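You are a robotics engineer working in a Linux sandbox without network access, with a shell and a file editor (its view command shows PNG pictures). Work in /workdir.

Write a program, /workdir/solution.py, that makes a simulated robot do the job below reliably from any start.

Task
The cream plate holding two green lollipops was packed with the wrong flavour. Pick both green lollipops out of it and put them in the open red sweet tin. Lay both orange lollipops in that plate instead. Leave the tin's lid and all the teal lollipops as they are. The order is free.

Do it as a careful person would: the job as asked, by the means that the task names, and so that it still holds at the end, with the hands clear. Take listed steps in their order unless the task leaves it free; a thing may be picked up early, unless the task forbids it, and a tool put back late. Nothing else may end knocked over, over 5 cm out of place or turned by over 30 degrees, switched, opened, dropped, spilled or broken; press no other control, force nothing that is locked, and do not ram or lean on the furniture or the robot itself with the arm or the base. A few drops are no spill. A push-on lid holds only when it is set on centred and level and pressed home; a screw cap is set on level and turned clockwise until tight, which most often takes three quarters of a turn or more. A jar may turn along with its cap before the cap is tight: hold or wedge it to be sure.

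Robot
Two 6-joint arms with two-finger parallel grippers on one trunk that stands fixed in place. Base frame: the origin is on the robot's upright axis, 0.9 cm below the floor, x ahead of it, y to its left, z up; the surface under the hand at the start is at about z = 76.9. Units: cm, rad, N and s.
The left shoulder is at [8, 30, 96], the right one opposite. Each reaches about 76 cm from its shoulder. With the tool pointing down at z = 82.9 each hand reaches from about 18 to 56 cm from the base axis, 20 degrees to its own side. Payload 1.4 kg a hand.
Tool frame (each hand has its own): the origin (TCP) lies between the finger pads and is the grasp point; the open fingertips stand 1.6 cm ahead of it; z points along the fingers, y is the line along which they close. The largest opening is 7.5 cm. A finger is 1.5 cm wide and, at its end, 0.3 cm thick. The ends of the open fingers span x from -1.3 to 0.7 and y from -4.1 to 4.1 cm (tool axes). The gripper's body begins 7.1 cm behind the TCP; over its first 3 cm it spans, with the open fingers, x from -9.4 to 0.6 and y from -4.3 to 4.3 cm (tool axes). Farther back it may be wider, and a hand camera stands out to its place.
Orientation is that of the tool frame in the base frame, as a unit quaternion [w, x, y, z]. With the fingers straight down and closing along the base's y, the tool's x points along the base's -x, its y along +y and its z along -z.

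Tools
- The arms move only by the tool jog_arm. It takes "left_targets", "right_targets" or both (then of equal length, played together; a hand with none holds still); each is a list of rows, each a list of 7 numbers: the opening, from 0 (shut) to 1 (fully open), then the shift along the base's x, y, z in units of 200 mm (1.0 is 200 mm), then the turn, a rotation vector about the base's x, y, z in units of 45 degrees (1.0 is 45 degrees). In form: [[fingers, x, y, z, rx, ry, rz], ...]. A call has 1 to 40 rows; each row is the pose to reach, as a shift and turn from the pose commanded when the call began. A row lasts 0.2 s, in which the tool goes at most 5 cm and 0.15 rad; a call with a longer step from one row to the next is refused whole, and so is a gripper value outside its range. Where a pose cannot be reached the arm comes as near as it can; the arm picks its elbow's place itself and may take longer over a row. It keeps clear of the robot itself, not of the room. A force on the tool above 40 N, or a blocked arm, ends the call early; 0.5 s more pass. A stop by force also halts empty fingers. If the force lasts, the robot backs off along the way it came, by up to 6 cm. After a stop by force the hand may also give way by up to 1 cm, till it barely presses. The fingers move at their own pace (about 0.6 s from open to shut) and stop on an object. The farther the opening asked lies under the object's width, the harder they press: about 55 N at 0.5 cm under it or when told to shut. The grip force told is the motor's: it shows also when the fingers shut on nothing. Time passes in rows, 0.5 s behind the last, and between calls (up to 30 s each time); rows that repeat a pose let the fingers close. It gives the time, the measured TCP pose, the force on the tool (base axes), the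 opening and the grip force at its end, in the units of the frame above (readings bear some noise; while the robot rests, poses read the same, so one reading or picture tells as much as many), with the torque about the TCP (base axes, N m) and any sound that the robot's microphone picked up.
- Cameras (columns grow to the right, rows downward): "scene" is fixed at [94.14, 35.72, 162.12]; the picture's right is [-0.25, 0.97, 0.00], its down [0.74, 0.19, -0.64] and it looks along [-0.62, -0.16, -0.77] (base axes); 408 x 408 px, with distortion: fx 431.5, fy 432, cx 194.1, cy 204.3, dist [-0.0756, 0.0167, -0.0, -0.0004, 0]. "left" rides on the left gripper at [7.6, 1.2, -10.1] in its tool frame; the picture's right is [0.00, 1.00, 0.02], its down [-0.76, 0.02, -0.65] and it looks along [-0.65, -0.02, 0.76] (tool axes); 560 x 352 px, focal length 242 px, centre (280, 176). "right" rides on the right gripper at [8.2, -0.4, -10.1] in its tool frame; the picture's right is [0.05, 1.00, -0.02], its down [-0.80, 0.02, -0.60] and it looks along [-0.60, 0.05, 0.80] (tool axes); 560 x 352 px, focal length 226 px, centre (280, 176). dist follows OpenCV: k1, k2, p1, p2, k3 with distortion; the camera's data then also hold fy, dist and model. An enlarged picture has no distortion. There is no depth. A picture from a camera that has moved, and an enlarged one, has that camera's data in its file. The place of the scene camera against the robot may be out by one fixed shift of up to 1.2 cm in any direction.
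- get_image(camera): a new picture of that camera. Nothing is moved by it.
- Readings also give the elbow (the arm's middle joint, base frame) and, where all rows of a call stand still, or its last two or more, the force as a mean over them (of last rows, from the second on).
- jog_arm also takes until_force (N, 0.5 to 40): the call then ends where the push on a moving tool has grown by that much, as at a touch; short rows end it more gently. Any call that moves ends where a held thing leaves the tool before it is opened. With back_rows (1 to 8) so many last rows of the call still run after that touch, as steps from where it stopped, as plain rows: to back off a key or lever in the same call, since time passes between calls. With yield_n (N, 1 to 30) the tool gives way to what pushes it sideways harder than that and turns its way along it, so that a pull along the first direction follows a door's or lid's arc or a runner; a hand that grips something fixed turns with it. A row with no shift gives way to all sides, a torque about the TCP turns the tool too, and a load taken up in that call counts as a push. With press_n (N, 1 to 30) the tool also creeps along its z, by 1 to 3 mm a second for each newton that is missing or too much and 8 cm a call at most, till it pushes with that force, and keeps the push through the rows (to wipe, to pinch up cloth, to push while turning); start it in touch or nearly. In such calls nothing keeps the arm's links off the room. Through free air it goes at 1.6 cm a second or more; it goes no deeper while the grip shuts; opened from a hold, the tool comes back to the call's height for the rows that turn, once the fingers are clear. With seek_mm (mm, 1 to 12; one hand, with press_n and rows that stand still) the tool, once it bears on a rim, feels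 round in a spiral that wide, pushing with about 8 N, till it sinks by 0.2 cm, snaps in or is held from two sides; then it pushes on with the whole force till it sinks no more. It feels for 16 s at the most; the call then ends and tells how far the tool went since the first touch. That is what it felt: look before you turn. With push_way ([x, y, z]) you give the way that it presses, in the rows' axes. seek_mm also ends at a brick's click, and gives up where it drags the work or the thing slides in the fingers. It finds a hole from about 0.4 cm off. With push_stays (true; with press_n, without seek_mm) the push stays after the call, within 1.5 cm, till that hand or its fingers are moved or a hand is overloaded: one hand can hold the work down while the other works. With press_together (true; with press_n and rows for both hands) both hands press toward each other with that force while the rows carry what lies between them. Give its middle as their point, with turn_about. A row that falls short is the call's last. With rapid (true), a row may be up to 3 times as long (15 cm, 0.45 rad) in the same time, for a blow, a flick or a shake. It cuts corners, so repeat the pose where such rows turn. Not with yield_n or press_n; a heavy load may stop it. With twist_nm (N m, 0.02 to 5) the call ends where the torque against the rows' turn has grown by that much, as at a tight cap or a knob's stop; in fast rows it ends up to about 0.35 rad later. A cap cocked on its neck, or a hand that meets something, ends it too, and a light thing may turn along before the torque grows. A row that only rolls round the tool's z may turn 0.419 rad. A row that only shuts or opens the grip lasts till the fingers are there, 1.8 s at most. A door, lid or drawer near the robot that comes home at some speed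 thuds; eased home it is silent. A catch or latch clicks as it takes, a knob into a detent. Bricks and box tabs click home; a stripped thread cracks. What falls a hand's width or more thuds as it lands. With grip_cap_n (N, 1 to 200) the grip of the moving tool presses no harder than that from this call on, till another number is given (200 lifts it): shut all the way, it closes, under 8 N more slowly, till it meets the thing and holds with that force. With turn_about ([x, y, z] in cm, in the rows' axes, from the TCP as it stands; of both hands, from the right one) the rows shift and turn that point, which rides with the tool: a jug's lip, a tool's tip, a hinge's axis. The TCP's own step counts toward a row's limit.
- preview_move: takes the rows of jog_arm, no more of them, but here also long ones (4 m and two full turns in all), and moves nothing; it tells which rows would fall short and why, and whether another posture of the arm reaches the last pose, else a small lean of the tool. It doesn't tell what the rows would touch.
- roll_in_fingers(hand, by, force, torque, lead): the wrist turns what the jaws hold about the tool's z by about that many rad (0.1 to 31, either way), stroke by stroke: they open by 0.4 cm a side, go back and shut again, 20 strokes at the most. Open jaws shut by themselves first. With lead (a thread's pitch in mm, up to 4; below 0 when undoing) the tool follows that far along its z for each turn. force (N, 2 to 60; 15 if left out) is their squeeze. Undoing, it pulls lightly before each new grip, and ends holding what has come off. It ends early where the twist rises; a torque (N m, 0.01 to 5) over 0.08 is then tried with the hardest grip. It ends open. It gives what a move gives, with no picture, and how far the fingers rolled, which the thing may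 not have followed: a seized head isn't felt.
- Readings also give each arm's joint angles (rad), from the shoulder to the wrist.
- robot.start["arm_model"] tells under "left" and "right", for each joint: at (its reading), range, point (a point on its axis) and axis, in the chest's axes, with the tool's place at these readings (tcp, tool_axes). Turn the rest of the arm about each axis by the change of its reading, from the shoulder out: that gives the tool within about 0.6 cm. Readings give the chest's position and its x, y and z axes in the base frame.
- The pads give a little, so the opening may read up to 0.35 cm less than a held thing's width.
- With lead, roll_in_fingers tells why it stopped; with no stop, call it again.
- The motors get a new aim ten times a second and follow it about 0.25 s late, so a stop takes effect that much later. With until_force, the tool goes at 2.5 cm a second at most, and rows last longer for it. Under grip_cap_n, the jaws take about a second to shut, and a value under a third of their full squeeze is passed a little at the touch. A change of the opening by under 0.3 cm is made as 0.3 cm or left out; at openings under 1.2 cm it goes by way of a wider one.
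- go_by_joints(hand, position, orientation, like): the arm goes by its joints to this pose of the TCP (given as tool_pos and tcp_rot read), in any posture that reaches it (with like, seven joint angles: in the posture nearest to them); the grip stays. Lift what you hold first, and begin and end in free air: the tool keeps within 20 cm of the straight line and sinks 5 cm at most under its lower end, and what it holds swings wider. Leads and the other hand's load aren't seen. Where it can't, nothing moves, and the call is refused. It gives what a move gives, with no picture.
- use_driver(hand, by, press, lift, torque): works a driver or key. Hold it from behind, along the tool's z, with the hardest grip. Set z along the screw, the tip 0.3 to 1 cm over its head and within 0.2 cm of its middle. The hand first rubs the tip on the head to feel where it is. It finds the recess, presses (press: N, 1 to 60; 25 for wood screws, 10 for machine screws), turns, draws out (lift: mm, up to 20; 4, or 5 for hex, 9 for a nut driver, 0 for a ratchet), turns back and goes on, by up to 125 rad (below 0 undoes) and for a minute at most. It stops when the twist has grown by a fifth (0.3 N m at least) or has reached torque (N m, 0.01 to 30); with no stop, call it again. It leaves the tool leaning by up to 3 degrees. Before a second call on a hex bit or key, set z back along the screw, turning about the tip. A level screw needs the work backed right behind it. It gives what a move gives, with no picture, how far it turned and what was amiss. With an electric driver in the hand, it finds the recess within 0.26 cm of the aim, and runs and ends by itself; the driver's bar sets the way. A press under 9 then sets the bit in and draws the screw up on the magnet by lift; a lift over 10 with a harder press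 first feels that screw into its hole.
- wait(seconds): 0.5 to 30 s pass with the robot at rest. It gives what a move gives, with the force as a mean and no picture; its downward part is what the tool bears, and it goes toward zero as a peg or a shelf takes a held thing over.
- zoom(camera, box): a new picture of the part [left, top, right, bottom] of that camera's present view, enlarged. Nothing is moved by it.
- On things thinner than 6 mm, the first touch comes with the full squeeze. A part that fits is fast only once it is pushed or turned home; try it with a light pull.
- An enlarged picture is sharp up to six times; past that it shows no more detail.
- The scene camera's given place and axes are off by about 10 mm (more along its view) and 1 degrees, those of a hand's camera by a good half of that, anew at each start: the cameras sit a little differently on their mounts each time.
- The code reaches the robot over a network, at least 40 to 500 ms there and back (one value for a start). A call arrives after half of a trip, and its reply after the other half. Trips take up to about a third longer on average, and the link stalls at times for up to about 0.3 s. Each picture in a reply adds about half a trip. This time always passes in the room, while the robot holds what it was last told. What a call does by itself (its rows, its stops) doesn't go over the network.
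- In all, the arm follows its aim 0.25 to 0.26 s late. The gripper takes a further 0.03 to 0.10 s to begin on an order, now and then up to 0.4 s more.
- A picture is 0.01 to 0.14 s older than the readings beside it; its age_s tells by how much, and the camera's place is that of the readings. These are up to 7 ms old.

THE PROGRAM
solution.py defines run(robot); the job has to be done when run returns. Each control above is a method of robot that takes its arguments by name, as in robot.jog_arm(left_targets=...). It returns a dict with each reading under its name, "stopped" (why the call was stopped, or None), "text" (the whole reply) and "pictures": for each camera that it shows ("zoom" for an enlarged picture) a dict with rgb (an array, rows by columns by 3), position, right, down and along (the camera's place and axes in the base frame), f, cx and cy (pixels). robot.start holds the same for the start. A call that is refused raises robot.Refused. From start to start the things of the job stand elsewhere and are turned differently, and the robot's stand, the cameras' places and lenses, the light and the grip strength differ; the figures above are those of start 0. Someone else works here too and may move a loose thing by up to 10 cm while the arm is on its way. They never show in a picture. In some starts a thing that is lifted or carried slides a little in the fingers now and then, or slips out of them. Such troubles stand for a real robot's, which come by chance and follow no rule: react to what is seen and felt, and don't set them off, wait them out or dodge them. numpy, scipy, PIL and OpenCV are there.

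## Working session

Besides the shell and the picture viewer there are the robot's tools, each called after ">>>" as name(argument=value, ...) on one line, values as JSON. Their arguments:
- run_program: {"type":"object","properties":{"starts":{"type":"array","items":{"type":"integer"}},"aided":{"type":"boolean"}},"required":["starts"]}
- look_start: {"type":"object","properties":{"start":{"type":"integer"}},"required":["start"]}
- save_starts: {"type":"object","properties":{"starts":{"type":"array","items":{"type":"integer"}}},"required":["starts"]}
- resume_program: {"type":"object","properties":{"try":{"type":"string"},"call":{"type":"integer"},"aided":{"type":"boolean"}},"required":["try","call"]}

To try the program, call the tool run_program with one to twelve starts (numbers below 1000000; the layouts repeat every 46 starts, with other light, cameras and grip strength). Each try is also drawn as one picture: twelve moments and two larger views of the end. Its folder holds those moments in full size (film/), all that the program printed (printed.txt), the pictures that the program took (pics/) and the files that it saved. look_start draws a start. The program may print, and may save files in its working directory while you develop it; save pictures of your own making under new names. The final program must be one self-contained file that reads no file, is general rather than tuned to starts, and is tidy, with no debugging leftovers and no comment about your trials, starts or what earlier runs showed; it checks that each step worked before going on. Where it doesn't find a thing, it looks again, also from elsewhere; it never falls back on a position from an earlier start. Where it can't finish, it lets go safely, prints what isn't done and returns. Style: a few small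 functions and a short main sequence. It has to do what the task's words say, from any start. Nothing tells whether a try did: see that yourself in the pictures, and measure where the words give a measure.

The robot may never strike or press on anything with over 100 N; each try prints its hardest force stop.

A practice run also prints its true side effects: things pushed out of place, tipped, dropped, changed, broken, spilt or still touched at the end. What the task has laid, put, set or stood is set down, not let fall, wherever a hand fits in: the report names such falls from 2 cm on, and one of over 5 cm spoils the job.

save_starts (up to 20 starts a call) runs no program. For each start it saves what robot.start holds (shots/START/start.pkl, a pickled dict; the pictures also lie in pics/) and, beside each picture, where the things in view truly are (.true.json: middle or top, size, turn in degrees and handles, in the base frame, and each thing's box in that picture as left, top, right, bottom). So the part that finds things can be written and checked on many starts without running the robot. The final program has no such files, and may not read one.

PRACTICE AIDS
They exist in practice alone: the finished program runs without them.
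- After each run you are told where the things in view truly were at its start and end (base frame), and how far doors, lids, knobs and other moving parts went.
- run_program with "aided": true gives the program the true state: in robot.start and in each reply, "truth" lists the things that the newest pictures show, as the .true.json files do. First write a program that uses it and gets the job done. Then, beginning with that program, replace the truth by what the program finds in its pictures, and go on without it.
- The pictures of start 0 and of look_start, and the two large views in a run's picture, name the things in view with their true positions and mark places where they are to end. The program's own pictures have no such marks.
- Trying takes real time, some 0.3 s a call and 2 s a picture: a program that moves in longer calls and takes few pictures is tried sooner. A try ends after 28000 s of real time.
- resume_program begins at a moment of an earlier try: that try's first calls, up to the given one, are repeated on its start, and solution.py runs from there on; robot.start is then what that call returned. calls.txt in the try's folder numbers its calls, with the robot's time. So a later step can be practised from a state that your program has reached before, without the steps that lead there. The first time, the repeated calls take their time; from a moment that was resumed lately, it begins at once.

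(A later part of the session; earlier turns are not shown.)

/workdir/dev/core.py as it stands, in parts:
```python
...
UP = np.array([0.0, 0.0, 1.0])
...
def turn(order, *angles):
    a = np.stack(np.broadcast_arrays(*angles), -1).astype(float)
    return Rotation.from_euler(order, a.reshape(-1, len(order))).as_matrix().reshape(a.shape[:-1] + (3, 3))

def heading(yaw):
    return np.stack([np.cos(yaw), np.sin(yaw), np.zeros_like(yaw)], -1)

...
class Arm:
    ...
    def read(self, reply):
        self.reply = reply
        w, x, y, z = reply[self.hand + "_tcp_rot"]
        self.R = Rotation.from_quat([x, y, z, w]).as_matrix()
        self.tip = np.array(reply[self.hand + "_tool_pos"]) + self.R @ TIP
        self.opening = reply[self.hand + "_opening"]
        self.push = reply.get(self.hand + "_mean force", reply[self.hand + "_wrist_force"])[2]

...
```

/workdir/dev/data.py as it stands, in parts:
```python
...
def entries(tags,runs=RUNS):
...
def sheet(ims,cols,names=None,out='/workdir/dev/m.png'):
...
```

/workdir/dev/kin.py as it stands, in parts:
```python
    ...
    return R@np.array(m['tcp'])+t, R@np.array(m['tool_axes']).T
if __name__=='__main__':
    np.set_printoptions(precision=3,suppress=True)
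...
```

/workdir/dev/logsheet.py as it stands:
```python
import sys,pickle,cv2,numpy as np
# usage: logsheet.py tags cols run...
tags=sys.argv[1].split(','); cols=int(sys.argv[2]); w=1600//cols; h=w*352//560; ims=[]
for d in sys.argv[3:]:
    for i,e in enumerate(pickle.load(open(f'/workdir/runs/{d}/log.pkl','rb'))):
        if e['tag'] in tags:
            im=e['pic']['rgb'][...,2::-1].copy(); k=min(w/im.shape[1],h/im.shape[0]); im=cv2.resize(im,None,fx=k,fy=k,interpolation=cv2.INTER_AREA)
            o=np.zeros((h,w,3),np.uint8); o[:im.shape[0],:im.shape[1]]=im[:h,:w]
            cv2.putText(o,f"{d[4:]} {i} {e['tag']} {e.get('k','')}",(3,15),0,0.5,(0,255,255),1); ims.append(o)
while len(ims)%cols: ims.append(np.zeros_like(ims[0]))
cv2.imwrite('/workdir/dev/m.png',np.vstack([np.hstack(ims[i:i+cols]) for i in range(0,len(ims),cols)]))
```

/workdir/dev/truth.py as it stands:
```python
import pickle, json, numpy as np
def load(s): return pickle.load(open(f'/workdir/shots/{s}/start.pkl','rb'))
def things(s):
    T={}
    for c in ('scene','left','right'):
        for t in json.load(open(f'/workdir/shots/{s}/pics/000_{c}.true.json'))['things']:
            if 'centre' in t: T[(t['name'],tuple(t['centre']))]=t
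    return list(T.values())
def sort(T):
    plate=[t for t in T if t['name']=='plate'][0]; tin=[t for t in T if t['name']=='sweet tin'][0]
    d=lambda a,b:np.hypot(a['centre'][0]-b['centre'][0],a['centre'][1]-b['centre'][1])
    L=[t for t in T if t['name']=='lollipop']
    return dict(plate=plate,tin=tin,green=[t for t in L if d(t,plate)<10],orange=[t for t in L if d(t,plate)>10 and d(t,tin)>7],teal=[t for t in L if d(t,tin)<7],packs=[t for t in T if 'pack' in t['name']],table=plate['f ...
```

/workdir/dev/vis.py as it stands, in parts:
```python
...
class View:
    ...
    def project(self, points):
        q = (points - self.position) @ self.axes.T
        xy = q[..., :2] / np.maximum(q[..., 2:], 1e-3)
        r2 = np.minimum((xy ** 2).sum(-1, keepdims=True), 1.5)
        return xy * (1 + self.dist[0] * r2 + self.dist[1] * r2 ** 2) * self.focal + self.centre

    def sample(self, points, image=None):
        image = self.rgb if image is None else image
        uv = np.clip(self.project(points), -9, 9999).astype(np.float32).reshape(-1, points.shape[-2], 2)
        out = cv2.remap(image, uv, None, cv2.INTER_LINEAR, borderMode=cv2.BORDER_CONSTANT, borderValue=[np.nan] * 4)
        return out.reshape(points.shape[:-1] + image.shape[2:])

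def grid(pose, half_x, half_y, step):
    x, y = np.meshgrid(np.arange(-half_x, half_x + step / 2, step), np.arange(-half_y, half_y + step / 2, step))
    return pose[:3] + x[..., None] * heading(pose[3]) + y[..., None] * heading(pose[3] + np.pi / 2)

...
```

```bash
cd /workdir; cat >> dev/vis.py <<'E'

def ramp(x, low, high):
    return np.clip((x - low) / (high - low), 0, 1)

# Hue range (degrees) and the saturations between which a pixel comes to count as that colour.
COLOURS = {"orange": (15, 42, 0.40, 0.70), "green": (66, 118, 0.25, 0.55), "teal": (168, 202, 0.4, 0.7), "red": (-28, 9, 0.35, 0.6)}

def likeness(rgb, colour):
    first, last, pale, full = COLOURS[colour]
    hue, saturation, value = cv2.split(cv2.cvtColor(np.nan_to_num(rgb), cv2.COLOR_RGB2HSV))
    inside = (last - first) / 2 - np.abs((hue - (first + last) / 2 + 180) % 360 - 180)
    like = ramp(inside, -5, 2) * ramp(saturation, pale, full) * ramp(value, 0.05, 0.12)
    return np.where(np.isnan(rgb[..., 0]), np.float32(np.nan), like)

def frames(poses):
    return turn("ZYX", poses[..., 3], poses[..., 4], poses[..., 5])

def placed(poses, points):
    return (poses[:, None, :3] + points @ frames(poses).transpose(0, 2, 1)).astype(np.float32)

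RNG = np.random.default_rng(0)
def fit(view, score, guess, spread, rounds=20, tries=200):
    """Cross-entropy search for the best pose (x, y, z, yaw, pitch, roll); z slides along the line of sight."""
    ray = guess[:3] - view.position
    axes = np.diag(np.array(spread, float))
    axes[2, :2] = spread[2] * ray[:2] / min(ray[2], -0.3 * np.linalg.norm(ray))
    mean, cov = np.zeros(6), np.eye(6)
    for _ in range(rounds):
        steps = RNG.multivariate_normal(mean, cov, tries)
        scores = score(guess + steps @ axes) - 0.01 * (steps[:, [2, 4, 5]] ** 2).sum(1)
        best = steps[np.argsort(-scores)[:tries // 10]]
        cov = 0.5 * cov + 0.5 * (best - mean).T @ (best - mean) / len(best)
        mean = best.mean(0)
    pose = guess + mean @ axes
    return score(pose[None])[0], pose

def lollipop_probes():
    s = np.linspace(-1, 1, 8)
    line = lambda x, y: np.stack(np.broadcast_arrays(x, y, 0 * s), -1)
    outline = lambda d: [line(-5.35 - d, 2.2 * s), line(1.05 + d, 2.2 * s), line(2.7 * s - 2.15, 2.72 + d), line(2.7 * s - 2.15, -2.72 - d)]
    ring = lambda r, a: line(r * np.cos(2.75 * s + a) - 1.7, r * np.sin(2.75 * s + a))
    white = [line(x, w * s) for x, w in ((-4.75, 2.3), (-3.5, 1.8), (-0.4, 1.6), (0.5, 2.3))] + [ring(0.72, 0), ring(0.72, 0.4)]
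    plain = [line(x, w * s) for x, w in ((-4.25, 2.3), (-2.85, 1.8), (-0.8, 1.6), (0.05, 2.3))] + [ring(1.05, 0), ring(1.05, 0.4)]
    stick = [line(3.2 + 1.8 * s, y) for y in (0, -0.33, 0.33)]
    p = np.array(outline(-0.15) + outline(-0.9) + outline(0.15) + outline(0.7) + white + plain + stick)
    p[..., 2] = 0.4 * ramp(2.7 - np.abs(p[..., 0] + 2.15), 0, 1.5) * ramp(2.72 - np.abs(p[..., 1]), 0, 1.5)
    return p.reshape(-1, 3)
PROBES = lollipop_probes()

def lollipop_score(view, colour, at, parts=False):
    blur = 0.09 * view.focal[0] / np.linalg.norm(at[:3] - view.position)
    rgb = cv2.GaussianBlur(view.rgb, (0, 0), blur)
    maps = np.dstack([likeness(rgb, colour), np.log(rgb.min(2) + 0.08)])
    def score(poses):
        like, light = np.moveaxis(view.sample(placed(poses, PROBES), maps).reshape(len(poses), -1, 8, 2), -1, 0)
        shape = np.nan_to_num(like[:, :8] - like[:, 8:16], nan=0.2).mean((1, 2))
        marks = np.nan_to_num(np.tanh((light[:, 16:22] - light[:, 22:28]) / 0.3) * like[:, 22:28]).mean((1, 2))
        ridge = np.nan_to_num(np.tanh((light[:, 28:29] - light[:, 29:]) / 0.15)).mean(2)
        stick = np.maximum(ridge.min(1), -0.6 * ridge.max(1))
        return np.stack([shape, marks, stick], 1) if parts else shape + 0.6 * marks + 0.2 * stick
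    return score

def find_lollipops(view, colour, at, reach, height, yaws=np.radians([0, 90, 180, 270])):
    ground = grid(np.append(at[:3], 0), reach, reach, 0.25)
    like = np.nan_to_num(likeness(view.sample(ground), colour))
    score, found = lollipop_score(view, colour, at), []
    for _ in range(3):
        heads = cv2.GaussianBlur(like, (0, 0), 6)
        if heads.max() < 0.3:
            break
        head = ground[np.unravel_index(heads.argmax(), heads.shape)]
        fits = [fit(view, score, np.r_[head + 2.15 * heading(y), y, 0, 0], (1.2, 1.2, height, 0.4, 0.07, 0.07)) for y in yaws + at[3]]
        quality, pose = max(fits, key=lambda f: f[0])
        found.append((quality, pose, sorted(f[0] for f in fits)[::-1]))
        middle = pose[:3] - 2.15 * heading(pose[3])
        gap = np.linalg.norm(view.project(ground) - view.project(middle), axis=-1)
        like[np.linalg.norm(ground - ground[np.unravel_index(gap.argmin(), gap.shape)], axis=-1) < 3.6] = 0
        like[np.linalg.norm(ground - head, axis=-1) < 1.5] = 0
    return found
E
cat > dev/t2.py <<'E'
from data import *
import time
ims=[];N=[]
def patch(V,pose,step=0.08):
    g=grid(np.zeros(4),7,4.5,step); im=V.sample(placed(pose[None],g.reshape(-1,3))[0].reshape(g.shape)); im=(np.nan_to_num(im,nan=.5)*255).astype(np.uint8).copy()
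    for x,y in [(-5.35,-2.72),(-5.35,2.72),(1.05,2.72),(1.05,-2.72),(5.35,0),(2.9,0)]: cv2.circle(im,(int(round((x+7)/step)),int(round((y+4.5)/step))),2,(255,0,255),-1)
    return im
if __name__=='__main__':
  for e in entries(('look7','look3')):
    t0=time.time(); P=e['P']; F=find_lollipops(e['view'],'green' if e['k']<2 else 'orange',P,9,2.0)
    s=''
    for q,p,al in F:
        s+=f' | {q:.2f}/{al[1]:.2f} d{p[:3]-P[:3]} a{np.round(np.degrees([np.angle(np.exp(1j*(p[3]-P[3]))),p[4],p[5]])).astype(int)}'
        ims.append(patch(e['view'],p)); N.append(e['name']+' %.2f'%q)
    print(e['name'],'%.1fs'%(time.time()-t0),s)
  sheet(ims,9,N)
E
python3 dev/t2.py
```

```text
30/9 look7 0.6s  | 1.27/0.83 d[-1.84 -3.12  1.91] a[ 1 -2  1] | 1.23/0.79 d[0.17 1.19 2.45] a[-4 -2  2]
30/10 look3 0.9s  | 1.11/0.84 d[0.21 1.16 2.17] a[-4 -2  3] | 0.96/0.81 d[-1.93 -3.28  1.66] a[-1 -2  0] | 1.11/0.81 d[0.17 1.15 2.2 ] a[-4 -3  3]
30/13 look7 0.9s  | 1.19/0.77 d[0.55 1.   1.81] a[-6 -2 -4] | 1.20/0.79 d[2.6  5.57 2.23] a[-9 -1  3] | 1.20/1.20 d[2.57 5.57 2.24] a[-9 -1  3]
30/14 look3 0.9s  | 1.09/0.81 d[2.54 5.37 2.03] a[-10  -1   2] | 1.10/0.89 d[0.46 0.82 1.65] a[-5 -2 -4] | 1.09/1.09 d[0.44 0.84 1.66] a[-5 -2 -3]
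30/17 look7 0.3s  | 1.53/1.05 d[0.75 0.43 0.84] a[-4 -3 -2]
30/18 look3 0.3s  | 1.61/1.09 d[0.35 0.5  0.7 ] a[-4 -3 -3]
30/24 look7 0.3s  | 1.40/1.07 d[ 1.2  -0.21  1.83] a[-5 -5  1]
30/25 look3 0.9s  | 1.25/0.94 d[ 0.94 -0.01  1.6 ] a[-4 -5  1] | 1.25/0.94 d[ 0.93 -0.01  1.61] a[-4 -5  1] | 1.25/0.94 d[0.83 0.   1.64] a[-4 -4  1]
14/9 look7 0.6s  | 1.25/0.83 d[-0.59  3.49  0.93] a[ 1 -1  4] | 1.19/0.86 d[-0.14 -1.69  1.5 ] a[ 0 -1  5]
14/10 look3 1.0s  | 1.25/0.83 d[-0.04 -1.41  1.75] a[ 0 -2  5] | 1.24/0.82 d[ 0.16 -1.45  1.61] a[ 1 -1  5] | 0.82/0.82 d[ 2.04 -2.85  1.84] a[94 -2  4]
14/13 look7 0.7s  | 1.12/0.81 d[-0.38  3.48  0.85] a[ 0 -1  5] | 1.22/0.83 d[-0.11 -1.57  1.59] a[ 0 -1  3]
14/14 look3 0.6s  | 1.25/0.83 d[-0.   -1.37  1.6 ] a[ 0 -1  3] | 0.78/0.71 d[-0.96  3.37  1.56] a[ 4 -3  2]
14/17 look7 0.7s  | 1.27/0.87 d[ 0.26 -1.51  1.04] a[ 1 -1  5] | 1.04/0.77 d[ 0.91 -6.48  1.47] a[ 1 -1  3]
14/18 look3 0.6s  | 1.20/0.87 d[ 0.17 -1.36  1.18] a[ 0 -1  6] | 0.83/0.68 d[ 1.33 -6.44  1.22] a[-1 -1  3]
14/21 look7 0.6s  | 1.32/0.87 d[-0.12 -1.46  1.21] a[0 0 3] | 1.09/0.72 d[ 0.44 -6.69  1.76] a[-2  1  8]
14/22 look3 0.7s  | 1.24/0.84 d[ 0.11 -1.4   1.17] a[0 0 3] | 0.98/0.68 d[ 0.94 -6.78  1.5 ] a[-2  2  9]
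14/25 look7 0.3s  | 1.66/1.16 d[0.3  0.42 0.48] a[-2 -2 -1]
14/26 look3 0.3s  | 1.20/0.89 d[ 2.98 -5.32 -0.36] a[-6 -1  0]
14/32 look7 0.3s  | 1.68/1.11 d[ 0.14 -0.11 -0.09] a[-2  1  0]
14/33 look3 0.3s  | 1.65/1.08 d[ 0.04  0.03 -0.1 ] a[-1  1 -1]
14/36 look7 0.3s  | 1.69/1.09 d[0.15 0.09 0.03] a[-1  1  0]
14/37 look3 0.3s  | 1.65/1.05 d[ 0.12  0.09 -0.13] a[-1  1  0]
34/9 look7 0.6s  | 1.36/0.93 d[ 1.11 -5.36  0.08] a[ 0 -2 -1] | 1.45/1.03 d[ 0.03 -0.25 -0.01] a[ 0 -1  0]
34/10 look3 0.6s  | 1.40/0.99 d[-0.02 -0.02  0.11] a[ 0 -1 -1] | 1.22/0.86 d[ 0.89 -4.76  0.37] a[3 0 2]
34/16 look7 0.3s  | 1.64/1.04 d[-0.11  1.23 -0.31] a[ 8  0 -1]
34/17 look3 0.3s  | 1.51/1.15 d[ 0.25  0.02 -0.05] a[ 0 -1 -2]
34/23 look7 0.3s  | 1.63/1.02 d[-0.41 -0.04  0.23] a[-1  2  2]
34/24 look3 0.3s  | 1.59/1.00 d[-0.38 -0.04  0.25] a[0 1 1]
34/27 look7 0.3s  | 1.62/1.01 d[-0.43 -0.08  0.22] a[-1  2  2]
34/28 look3 0.3s  | 1.60/1.00 d[-0.33 -0.04  0.24] a[0 1 2]
34/34 look7 0.3s  | 1.47/0.96 d[ 0.13 -0.78 -0.72] a[0 3 0]
34/35 look3 0.4s  | 1.45/0.94 d[ 0.24 -0.61 -0.5 ] a[0 3 1]
3/9 look7 0.7s  | 1.20/0.79 d[-0.77 -4.81 -0.1 ] a[ 2 -2 -2] | 0.99/0.82 d[0.09 0.31 0.02] a[ 4 -2  0]
3/10 look3 0.8s  | 1.10/0.82 d[-0.77 -4.96 -0.  ] a[ 2 -1 -2] | 1.14/0.80 d[-0.09 -0.09  0.2 ] a[ 0  0 -2]
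3/16 look7 0.4s  | 1.60/1.01 d[ 0.18 -0.83  0.05] a[-1  1 -2]
3/17 look3 0.3s  | 1.54/1.01 d[ 0.12 -0.79  0.04] a[-1  1 -1]
3/23 look7 0.4s  | 1.34/1.09 d[ 0.03  0.37 -0.52] a[ 5  0 -3]
3/24 look3 0.4s  | 1.31/0.96 d[ 0.21 -0.03 -0.11] a[ 3  1 -5]
3/30 look7 0.3s  | 1.57/1.01 d[ 0.17 -0.82  0.01] a[-1  1 -2]
3/31 look3 0.3s  | 1.51/1.00 d[ 0.08 -0.77  0.03] a[-1  2 -2]
3/37 look7 0.3s  | 1.62/1.05 d[ 0.08  0.33 -0.4 ] a[2 0 1]
3/38 look3 0.3s  | 1.59/1.08 d[ 0.15  0.13 -0.34] a[2 1 1]
3/44 look7 0.4s  | 1.50/1.05 d[ 0.37  0.18 -0.3 ] a[ 2 -1 -1]
3/45 look3 0.3s  | 1.21/1.01 d[-4.08  3.44 -0.43] a[ 5 -2  0]
```

View /workdir/dev/m.png

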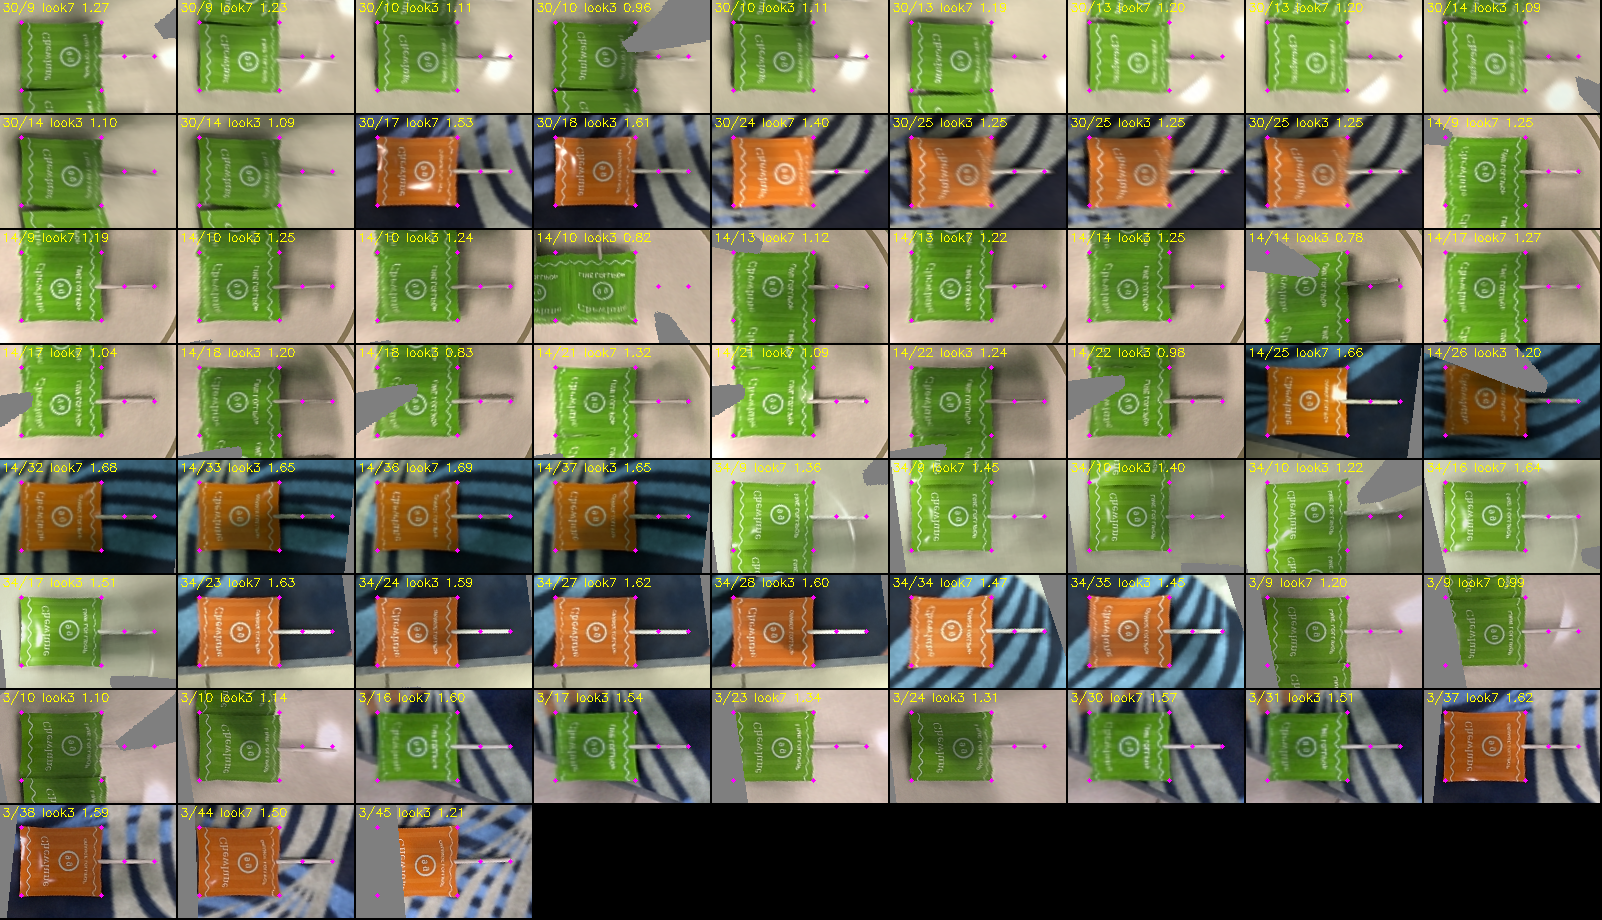

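```bash
cd /workdir; python3 dev/logsheet.py over,set,after 6 009_start34 009_start3 009_start14
```

```text
(no output)
```

View /workdir/dev/m.png

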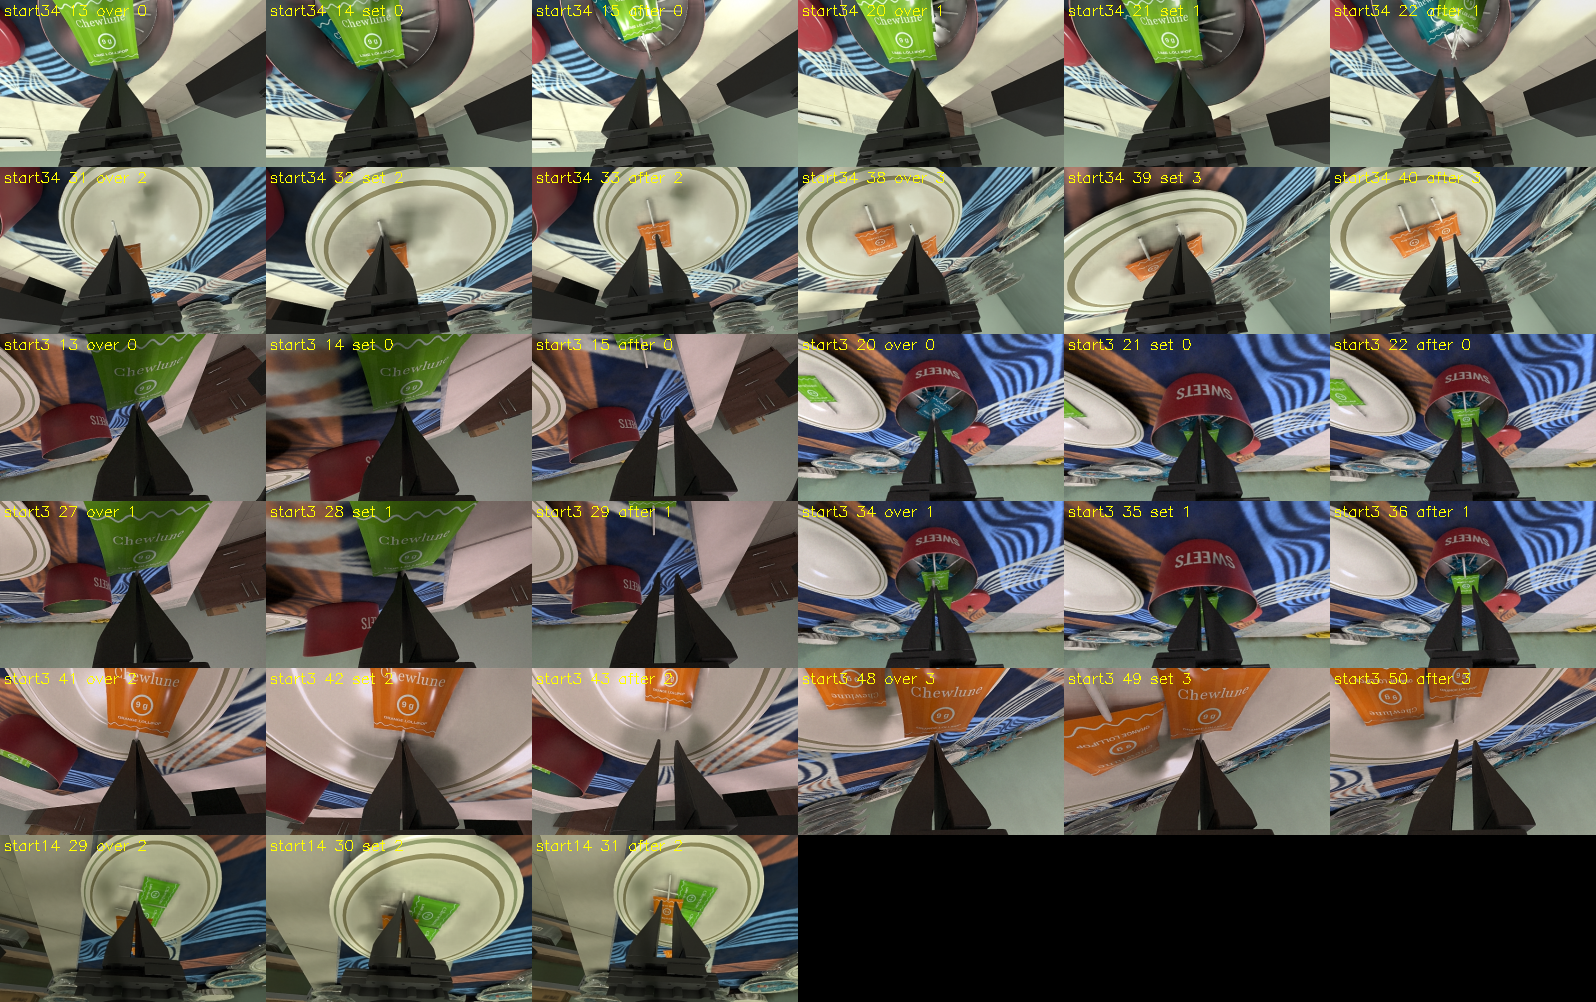

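```bash
cd /workdir; cat > dev/t3.py <<'E'
from data import *
import truth
for s in range(36):
    S=truth.sort(truth.things(s)); c=np.array(S['tin']['centre'])
    T=sorted(S['teal'],key=lambda t:t['centre'][2])
    print(s,len(T),'top z %.1f'%(T[-1]['centre'][2]-S['table']+.4),'yaws',[round(t['yaw'])%360 for t in T],'tin yaw',round(S['tin']['yaw']),'| tin',c[:2],'plate',np.array(S['plate']['centre'][:2]),'g',[round(t['yaw']) for t in S['green']])
print(S['tin'],S['plate'])
E
python3 dev/t3.py
```

```text
0 5 top z 4.4 yaws [186, 211, 166, 231, 146] tin yaw -84 | tin [39.5 46.1] plate [51.1 20.9] g [-86, -85]
1 3 top z 4.4 yaws [207, 227, 142] tin yaw -88 | tin [53.3 30.3] plate [57.  9.] g [82, 81]
2 4 top z 4.4 yaws [202, 157, 222, 137] tin yaw -93 | tin [44.   2.3] plate [ 42.4 -21.2] g [-22, -21]
3 3 top z 4.4 yaws [199, 219, 134] tin yaw -96 | tin [60.9 19.2] plate [58.4 -3.6] g [-12, -11]
4 5 top z 4.4 yaws [187, 212, 167, 232, 147] tin yaw -83 | tin [42.4 27.7] plate [44.3  4.2] g [86, 87]
5 4 top z 4.4 yaws [207, 162, 227, 142] tin yaw -88 | tin [42.3  6.7] plate [ 43.1 -14.6] g [16, 17]
6 5 top z 4.4 yaws [184, 209, 164, 229, 144] tin yaw -86 | tin [44.6 12.7] plate [ 46.1 -10. ] g [0, 1]
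7 4 top z 4.4 yaws [204, 159, 224, 139] tin yaw -91 | tin [52.1 15.3] plate [51.6 -6.9] g [-13, -8]
8 2 top z 4.4 yaws [225, 140] tin yaw -90 | tin [45.5 10.3] plate [ 54.5 -13.3] g [180, -179]
9 5 top z 4.4 yaws [180, 205, 160, 225, 140] tin yaw -90 | tin [42.8 22.5] plate [46.5  0.9] g [-26, -9]
10 3 top z 4.4 yaws [165, 230, 145] tin yaw -85 | tin [46.1  9.2] plate [ 47.6 -12.8] g [2, 8]
11 4 top z 4.4 yaws [201, 156, 221, 136] tin yaw -94 | tin [43.8  7.1] plate [ 53.2 -13.1] g [-101, -98]
12 5 top z 4.4 yaws [180, 205, 160, 225, 140] tin yaw -90 | tin [42.8 29.6] plate [54.3  8.1] g [-97, -89]
13 4 top z 4.4 yaws [210, 165, 230, 145] tin yaw -85 | tin [44.1  7.5] plate [ 51.  -13.1] g [103, 104]
14 4 top z 4.4 yaws [202, 157, 222, 137] tin yaw -93 | tin [50.9 11.3] plate [ 51.4 -10.3] g [-173, -172]
15 5 top z 4.4 yaws [181, 206, 161, 226, 141] tin yaw -89 | tin [44.9 32.5] plate [48.6  9.4] g [79, 80]
16 2 top z 4.4 yaws [220, 135] tin yaw -95 | tin [47.1 10.4] plate [ 47.1 -10.7] g [7, 8]
17 3 top z 4.4 yaws [158, 223, 138] tin yaw -92 | tin [56.7 25.6] plate [55.2  3.2] g [-179, -178]
18 5 top z 4.4 yaws [182, 207, 162, 227, 142] tin yaw -88 | tin [47.2 18.2] plate [50.4 -6.3] g [-89, -88]
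19 3 top z 4.4 yaws [154, 219, 134] tin yaw -96 | tin [52.8 35.5] plate [51.5 11.6] g [3, 4]
20 4 top z 4.4 yaws [206, 161, 226, 141] tin yaw -89 | tin [49.8 23.2] plate [60.4 -1.9] g [169, 170]
21 5 top z 4.4 yaws [186, 211, 166, 231, 146] tin yaw -84 | tin [41.9 45.6] plate [46.  20.5] g [165, 160]
22 5 top z 4.4 yaws [182, 207, 162, 227, 142] tin yaw -88 | tin [49.2 42.4] plate [50.5 19.5] g [22, 16]
23 4 top z 4.4 yaws [199, 154, 219, 134] tin yaw -96 | tin [50.5  4.3] plate [ 49.2 -19.7] g [-3, -2]
24 5 top z 4.4 yaws [187, 212, 167, 232, 147] tin yaw -83 | tin [49.1 36.2] plate [47.5 11.8] g [106, 115]
25 5 top z 4.4 yaws [178, 203, 158, 223, 138] tin yaw -92 | tin [50.8 30.5] plate [54.8  5.9] g [-8, -7]
26 4 top z 4.4 yaws [202, 157, 222, 137] tin yaw -93 | tin [56.5 21.3] plate [53.3 -1.2] g [-108, -107]
27 5 top z 4.4 yaws [185, 210, 165, 230, 145] tin yaw -85 | tin [39.9 47.5] plate [52.2 27. ] g [-166, -165]
28 4 top z 4.4 yaws [211, 166, 231, 146] tin yaw -84 | tin [49.3 24.6] plate [59.1  5.7] g [86, 97]
29 4 top z 4.4 yaws [202, 157, 222, 137] tin yaw -93 | tin [45.3 39.3] plate [44.6 12.4] g [71, 70]Traceback (most recent call last):
  File "/workdir/dev/t3.py", line 6, in <module>
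    print(s,len(T),'top z %.1f'%(T[-1]['centre'][2]-S['table']+.4),'yaws',[round(t['yaw'])%360 for t in T],'tin yaw',round(S['tin']['yaw']),'| tin',c[:2],'plate',np.array(S['plate']['centre'][:2]),'g',[round(t['yaw']) for t in S['green']])
                                 ~^^^^
IndexError: list index out of range
```

```bash
cd /workdir; python3 - <<'E'
import re
s=open('dev/vis.py').read()
s=s[:s.index('def find_lollipops')]
s+='''def blobs(view, colour, ground, least=0.3):
    """Middles of the lollipop-sized patches of that colour on a level grid of 0.25 cm."""
    like, found = cv2.GaussianBlur(np.nan_to_num(likeness(view.sample(ground), colour)), (0, 0), 6), []
    while like.max() > least and len(found) < 6:
        found.append(ground[np.unravel_index(like.argmax(), like.shape)])
        like[np.linalg.norm(ground - found[-1], axis=-1) < 6] = 0
    return found

def find_lollipops(view, colour, at, reach, height):
    ground = grid(np.append(at[:3], 0), reach, reach, 0.25)
    like = np.nan_to_num(likeness(view.sample(ground), colour))
    score, found = lollipop_score(view, colour, at), []
    for _ in range(3):
        heads = cv2.GaussianBlur(like, (0, 0), 6)
        if heads.max() < 0.3:
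            break
        head = ground[np.unravel_index(heads.argmax(), heads.shape)]
        fits = [fit(view, score, np.r_[head + 2.15 * heading(y), y, 0, 0], (1.2, 1.2, height, 0.4, 0.07, 0.07)) for y in at[3] + np.arange(4) * np.pi / 2]
        quality, pose = max(fits, key=lambda f: f[0])
        found.append((quality, pose, sorted(f[0] for f in fits)[::-1]))
        level = view.position + (ground - view.position) * (pose[2] - view.position[2]) / (at[2] - view.position[2])
        local = (level - pose[:3]) @ frames(pose)
        like[(np.abs(local[..., 0] + 2.15) < 3.8) & (np.abs(local[..., 1]) < 3.2)] = 0
        like[np.linalg.norm(ground - head, axis=-1) < 1.5] = 0
    return found

ROUND = heading(np.linspace(0, 2 * np.pi, 40, endpoint=False))

def across(view, at, radius, z, gap):
    """Points of a level circle, set off by gap to the outside as the camera sees it."""
    points = radius * ROUND + z * UP
    normal = np.cross(points + at[:3] - view.position, np.cross(UP, ROUND))
    return points + gap * normal / np.linalg.norm(normal, axis=1, keepdims=True)

def softened(view, at, size):
    return cv2.GaussianBlur(view.rgb, (0, 0), max(0.5, size * view.focal[0] / np.linalg.norm(at[:3] - view.position)))

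def contrast(a, b):
    return np.nan_to_num(np.tanh(np.abs(a - b).max(-1) / 0.4), nan=0.3)

def tin_score(view, at, parts=False):
    rgb = softened(view, at, 0.06)
    maps = np.dstack([likeness(rgb, "red"), np.log(rgb + 0.04)])
    facing = ROUND @ (view.position - at[:3]) > 7.5
    probes = [across(view, at, 7.3, z, gap) for z in (8, 0) for gap in (-0.15, 0.15, -0.9, 0.9)]
    probes = np.concatenate(probes)
    def score(poses):
        seen = view.sample(placed(poses, probes), maps).reshape(len(poses), 8, len(ROUND), 4)
        red = seen[..., 0]
        wall = np.nan_to_num(red[:, [1, 3, 4, 6]] - red[:, [0, 2, 5, 7]], nan=0.1)[:, :, facing].sum((1, 2)) / (4 * max(facing.sum(), 8))
        rim = contrast(seen[:, 0, :, 1:], seen[:, 1, :, 1:]).mean(1)
        return np.stack([wall, rim], 1) if parts else wall + rim
    return score

def plate_score(view, at, parts=False):
    rgb = softened(view, at, 0.08)
    maps = np.log(rgb + 0.04)
    probes = np.concatenate([across(view, at, 12, 3.4, gap) for gap in (-0.2, 0.2, 0.8, 2.0)] + [7.5 * ROUND + 1.8 * UP])
    def score(poses):
        seen = view.sample(placed(poses, probes), maps).reshape(len(poses), -1, len(ROUND), 3)
        rim = contrast(seen[:, 0], seen[:, 1]).mean(1)
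        light = seen[..., :2].mean(-1)
        dish = np.nan_to_num(np.tanh((light[:, [0, 4, 4]] - light[:, [1, 2, 3]]) / 0.4), nan=0.2).mean((1, 2))
        return np.stack([dish, rim], 1) if parts else dish + rim
    return score
'''
open('dev/vis.py','w').write(s)
E
cat > dev/t4.py <<'E'
from data import *
import truth,time
kind=sys.argv[1]; mk={'tin':tin_score,'plate':plate_score}[kind]; r,z={'tin':(7.3,8),'plate':(12,3.4)}[kind]
ims=[];N=[]
for s in range(36):
    st=truth.load(s); S=truth.sort(truth.things(s)); V=View(st['pictures']['scene'])
    c=np.r_[S[kind]['centre'][:2],S['table']]
    t0=time.time()
    # coarse
    g=grid(np.array([52,12,76,0.]),22,44,1.5).reshape(-1,3); P=np.c_[g,np.zeros((len(g),3))]
    sc=mk(V,np.array([50,10,76.]))(P); o=np.argsort(-sc); seeds=[]
    for i in o:
        if all(np.linalg.norm(P[i]-p)>6 for p in seeds): seeds.append(P[i])
        if len(seeds)==4: break
    F=sorted((fit(V,mk(V,p),p,(1,1,.4,0,0.01,0.01),12) for p in seeds),key=lambda f:-f[0]); q,p=F[0]
    print(s,'%.1fs %.2f next %.2f'%(time.time()-t0,q,max([f[0] for f in F if np.linalg.norm(f[1]-p)>3]+[0])),mk(V,p,True)(p[None])[0],p[:3]-c,'BAD'*int(np.linalg.norm(p[:2]-c[:2])>5))
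    ims.append(V.sample(grid(np.r_[p[:2],p[2]+z,0],r*1.4,r*1.4,r*1.4/85))); cv2.circle(ims[-1],(85,85),int(85/1.4),(1,0,1),1); N.append(str(s))
sheet(ims,9,N,out=f'/workdir/dev/m_{kind}.png')
E
python3 dev/t4.py tin > /tmp/a & python3 dev/t4.py plate > /tmp/b; wait; paste /tmp/a /tmp/b; python3 -c "
import cv2,numpy as np
cv2.imwrite('/workdir/dev/m.png',np.vstack([cv2.imread('/workdir/dev/m_%s.png'%k) for k in('tin','plate')]))"
```

```text
0 0.4s 1.29 next 0.57 [0.58 0.7 ] [ 1.51 -0.24 -0.94] 	0 0.3s 1.73 next 0.77 [0.85 0.88] [ 1.47 -0.31 -0.8 ] 
1 0.3s 1.15 next 0.57 [0.5  0.65] [4.13 1.23 0.47] 	1 0.2s 1.75 next 0.80 [0.88 0.87] [3.62 1.24 0.6 ] 
2 0.3s 1.45 next 0.62 [0.62 0.83] [0.82 1.72 0.46] 	2 0.2s 1.57 next 0.85 [0.75 0.82] [1.38 1.35 1.03] 
3 0.3s 1.34 next 0.60 [0.61 0.73] [ 2.38 -2.    0.22] 	3 0.2s 1.65 next 0.78 [0.81 0.85] [ 2.55 -1.34 -0.56] 
4 0.3s 1.28 next 0.61 [0.61 0.67] [1.11 1.09 0.86] 	4 0.2s 1.60 next 0.82 [0.79 0.81] [1.22 1.17 0.71] 
5 0.3s 1.17 next 0.66 [0.51 0.66] [0.54 2.22 0.08] 	5 0.2s 1.61 next 0.82 [0.83 0.77] [0.7  2.64 0.6 ] 
6 0.3s 1.38 next 0.64 [0.61 0.77] [ 0.04 -2.57 -0.24] 	6 0.2s 1.41 next 0.89 [0.7 0.7] [ 0.67 -2.16  0.13] 
7 0.3s 1.18 next 0.74 [0.58 0.6 ] [ 2.5  -1.12 -0.33] 	7 0.2s 1.59 next 0.84 [0.81 0.78] [ 2.28 -0.75 -1.19] 
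8 0.3s 1.22 next 0.67 [0.53 0.68] [-1.13  2.08 -0.95] 	8 0.2s 1.82 next 0.90 [0.94 0.88] [-0.77  1.15 -0.5 ] 
9 0.3s 1.25 next 0.59 [0.6  0.65] [-1.85 -1.24 -0.62] 	9 0.2s 1.68 next 0.87 [0.83 0.85] [-1.11 -1.28 -0.33] 
10 0.3s 1.39 next 0.58 [0.6  0.79] [-0.86  0.2  -0.2 ] 	10 0.2s 1.21 next 0.92 [0.61 0.6 ] [ 0.09 -0.09 -0.07] 
11 0.3s 1.40 next 0.65 [0.61 0.79] [-0.46 -0.31 -0.21] 	11 0.2s 1.83 next 0.85 [0.93 0.9 ] [ 0.71 -1.24  0.91] 
12 0.3s 1.10 next 0.59 [0.43 0.67] [-0.67  2.2  -0.37] 	12 0.2s 1.80 next 0.78 [0.91 0.89] [-1.    2.34 -0.36] 
13 0.3s 1.33 next 0.58 [0.51 0.82] [-0.97  1.48 -0.35] 	13 0.3s 1.77 next 0.77 [0.85 0.92] [-0.9   1.22 -0.17] 
14 0.3s 0.69 next 0.61 [0.12 0.56] [ 8.72  8.9  -0.54] BAD	14 0.2s 1.64 next 0.78 [0.8  0.84] [-2.07 -1.53 -0.6 ] 
15 0.3s 1.31 next 0.64 [0.54 0.77] [ 3.37 -1.14 -0.24] 	15 0.2s 1.63 next 0.83 [0.8  0.84] [ 3.81 -0.78  0.04] 
16 0.3s 1.43 next 0.66 [0.65 0.79] [-0.   -1.52 -0.68] 	16 0.2s 1.56 next 0.84 [0.76 0.79] [ 0.53 -1.75 -0.03] 
17 0.3s 1.40 next 0.63 [0.7  0.71] [0.7  0.05 0.06] 	17 0.2s 1.64 next 0.80 [0.81 0.83] [0.7  0.07 0.69] 
18 0.3s 1.40 next 0.57 [0.64 0.75] [ 2.02  1.14 -0.43] 	18 0.2s 1.47 next 0.74 [0.7  0.77] [2.43 1.27 0.09] 
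19 0.3s 1.22 next 0.66 [0.57 0.65] [-2.45 -0.12 -0.2 ] 	19 0.2s 1.63 next 0.79 [0.81 0.82] [-2.39 -0.91  0.33] 
20 0.3s 1.45 next 0.61 [0.65 0.8 ] [-1.15  1.34 -0.87] 	20 0.2s 1.65 next 0.69 [0.83 0.81] [-0.84  1.93 -0.47] 
21 0.3s 1.38 next 0.57 [0.58 0.8 ] [-1.06  2.74  0.59] 	21 0.2s 1.49 next 0.84 [0.74 0.75] [-1.1   2.57  0.88] 
22 0.3s 0.80 next 0.70 [0.19 0.61] [-0.29  2.08  0.68] 	22 0.2s 1.55 next 0.86 [0.77 0.78] [-0.05  1.3   1.03] 
23 0.3s 1.27 next 0.54 [0.66 0.64] [-0.94 -0.67  0.09] 	23 0.2s 1.59 next 0.81 [0.77 0.81] [-0.67 -0.49  0.14] 
24 0.3s 1.29 next 0.64 [0.51 0.78] [-0.57 -1.36 -0.25] 	24 0.2s 1.42 next 0.80 [0.68 0.74] [-0.34 -1.48 -0.31] 
25 0.3s 1.33 next 0.63 [0.65 0.68] [ 0.51  2.61 -0.83] 	25 0.2s 1.79 next 0.89 [0.88 0.91] [ 0.86  2.06 -0.71] 
26 0.3s 1.43 next 0.71 [0.64 0.79] [ 0.94 -0.08 -0.4 ] 	26 0.2s 1.65 next 0.91 [0.82 0.83] [ 1.04 -0.53  0.44] 
27 0.3s 1.14 next 0.70 [0.46 0.69] [-0.38 -0.47  0.35] 	27 0.2s 1.97 next 0.87 [0.98 0.99] [-0.44 -0.16  0.41] 
28 0.3s 1.11 next 0.59 [0.48 0.62] [-0.07 -2.08 -0.87] 	28 0.2s 1.53 next 0.80 [0.77 0.76] [-0.25 -1.63 -0.95] 
29 0.3s 1.05 next 0.62 [0.43 0.62] [ 0.93 -1.63 -0.46] 	29 0.2s 1.49 next 0.85 [0.75 0.74] [ 0.86 -1.49 -0.32] 
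30 0.3s 1.04 next 0.57 [0.31 0.74] [-0.23 -0.23 -0.04] 	30 0.2s 1.74 next 0.81 [0.89 0.84] [-0.29  0.12 -0.19] 
31 0.3s 1.39 next 0.72 [0.61 0.78] [ 0.12  0.18 -0.27] 	31 0.2s 1.72 next 0.73 [0.85 0.87] [ 0.31 -0.26  0.34] 
32 0.3s 1.35 next 0.66 [0.55 0.8 ] [ 1.23 -1.73 -1.51] 	32 0.2s 1.83 next 0.87 [0.9  0.93] [ 2.09 -1.67 -0.81] 
33 0.3s 1.10 next 0.70 [0.36 0.74] [ 2.18 -2.01 -0.35] 	33 0.2s 1.72 next 0.71 [0.87 0.85] [ 1.47 -1.68 -0.37] 
34 0.3s 1.26 next 0.57 [0.58 0.68] [-2.56 -0.61 -0.69] 	34 0.2s 1.54 next 0.79 [0.78 0.77] [-1.32 -0.78  0.28] 
35 0.3s 1.49 next 0.69 [0.68 0.81] [-1.89  0.11 -0.56] 	35 0.2s 1.47 next 0.74 [0.74 0.72] [-1.33 -0.03  0.32] 
```

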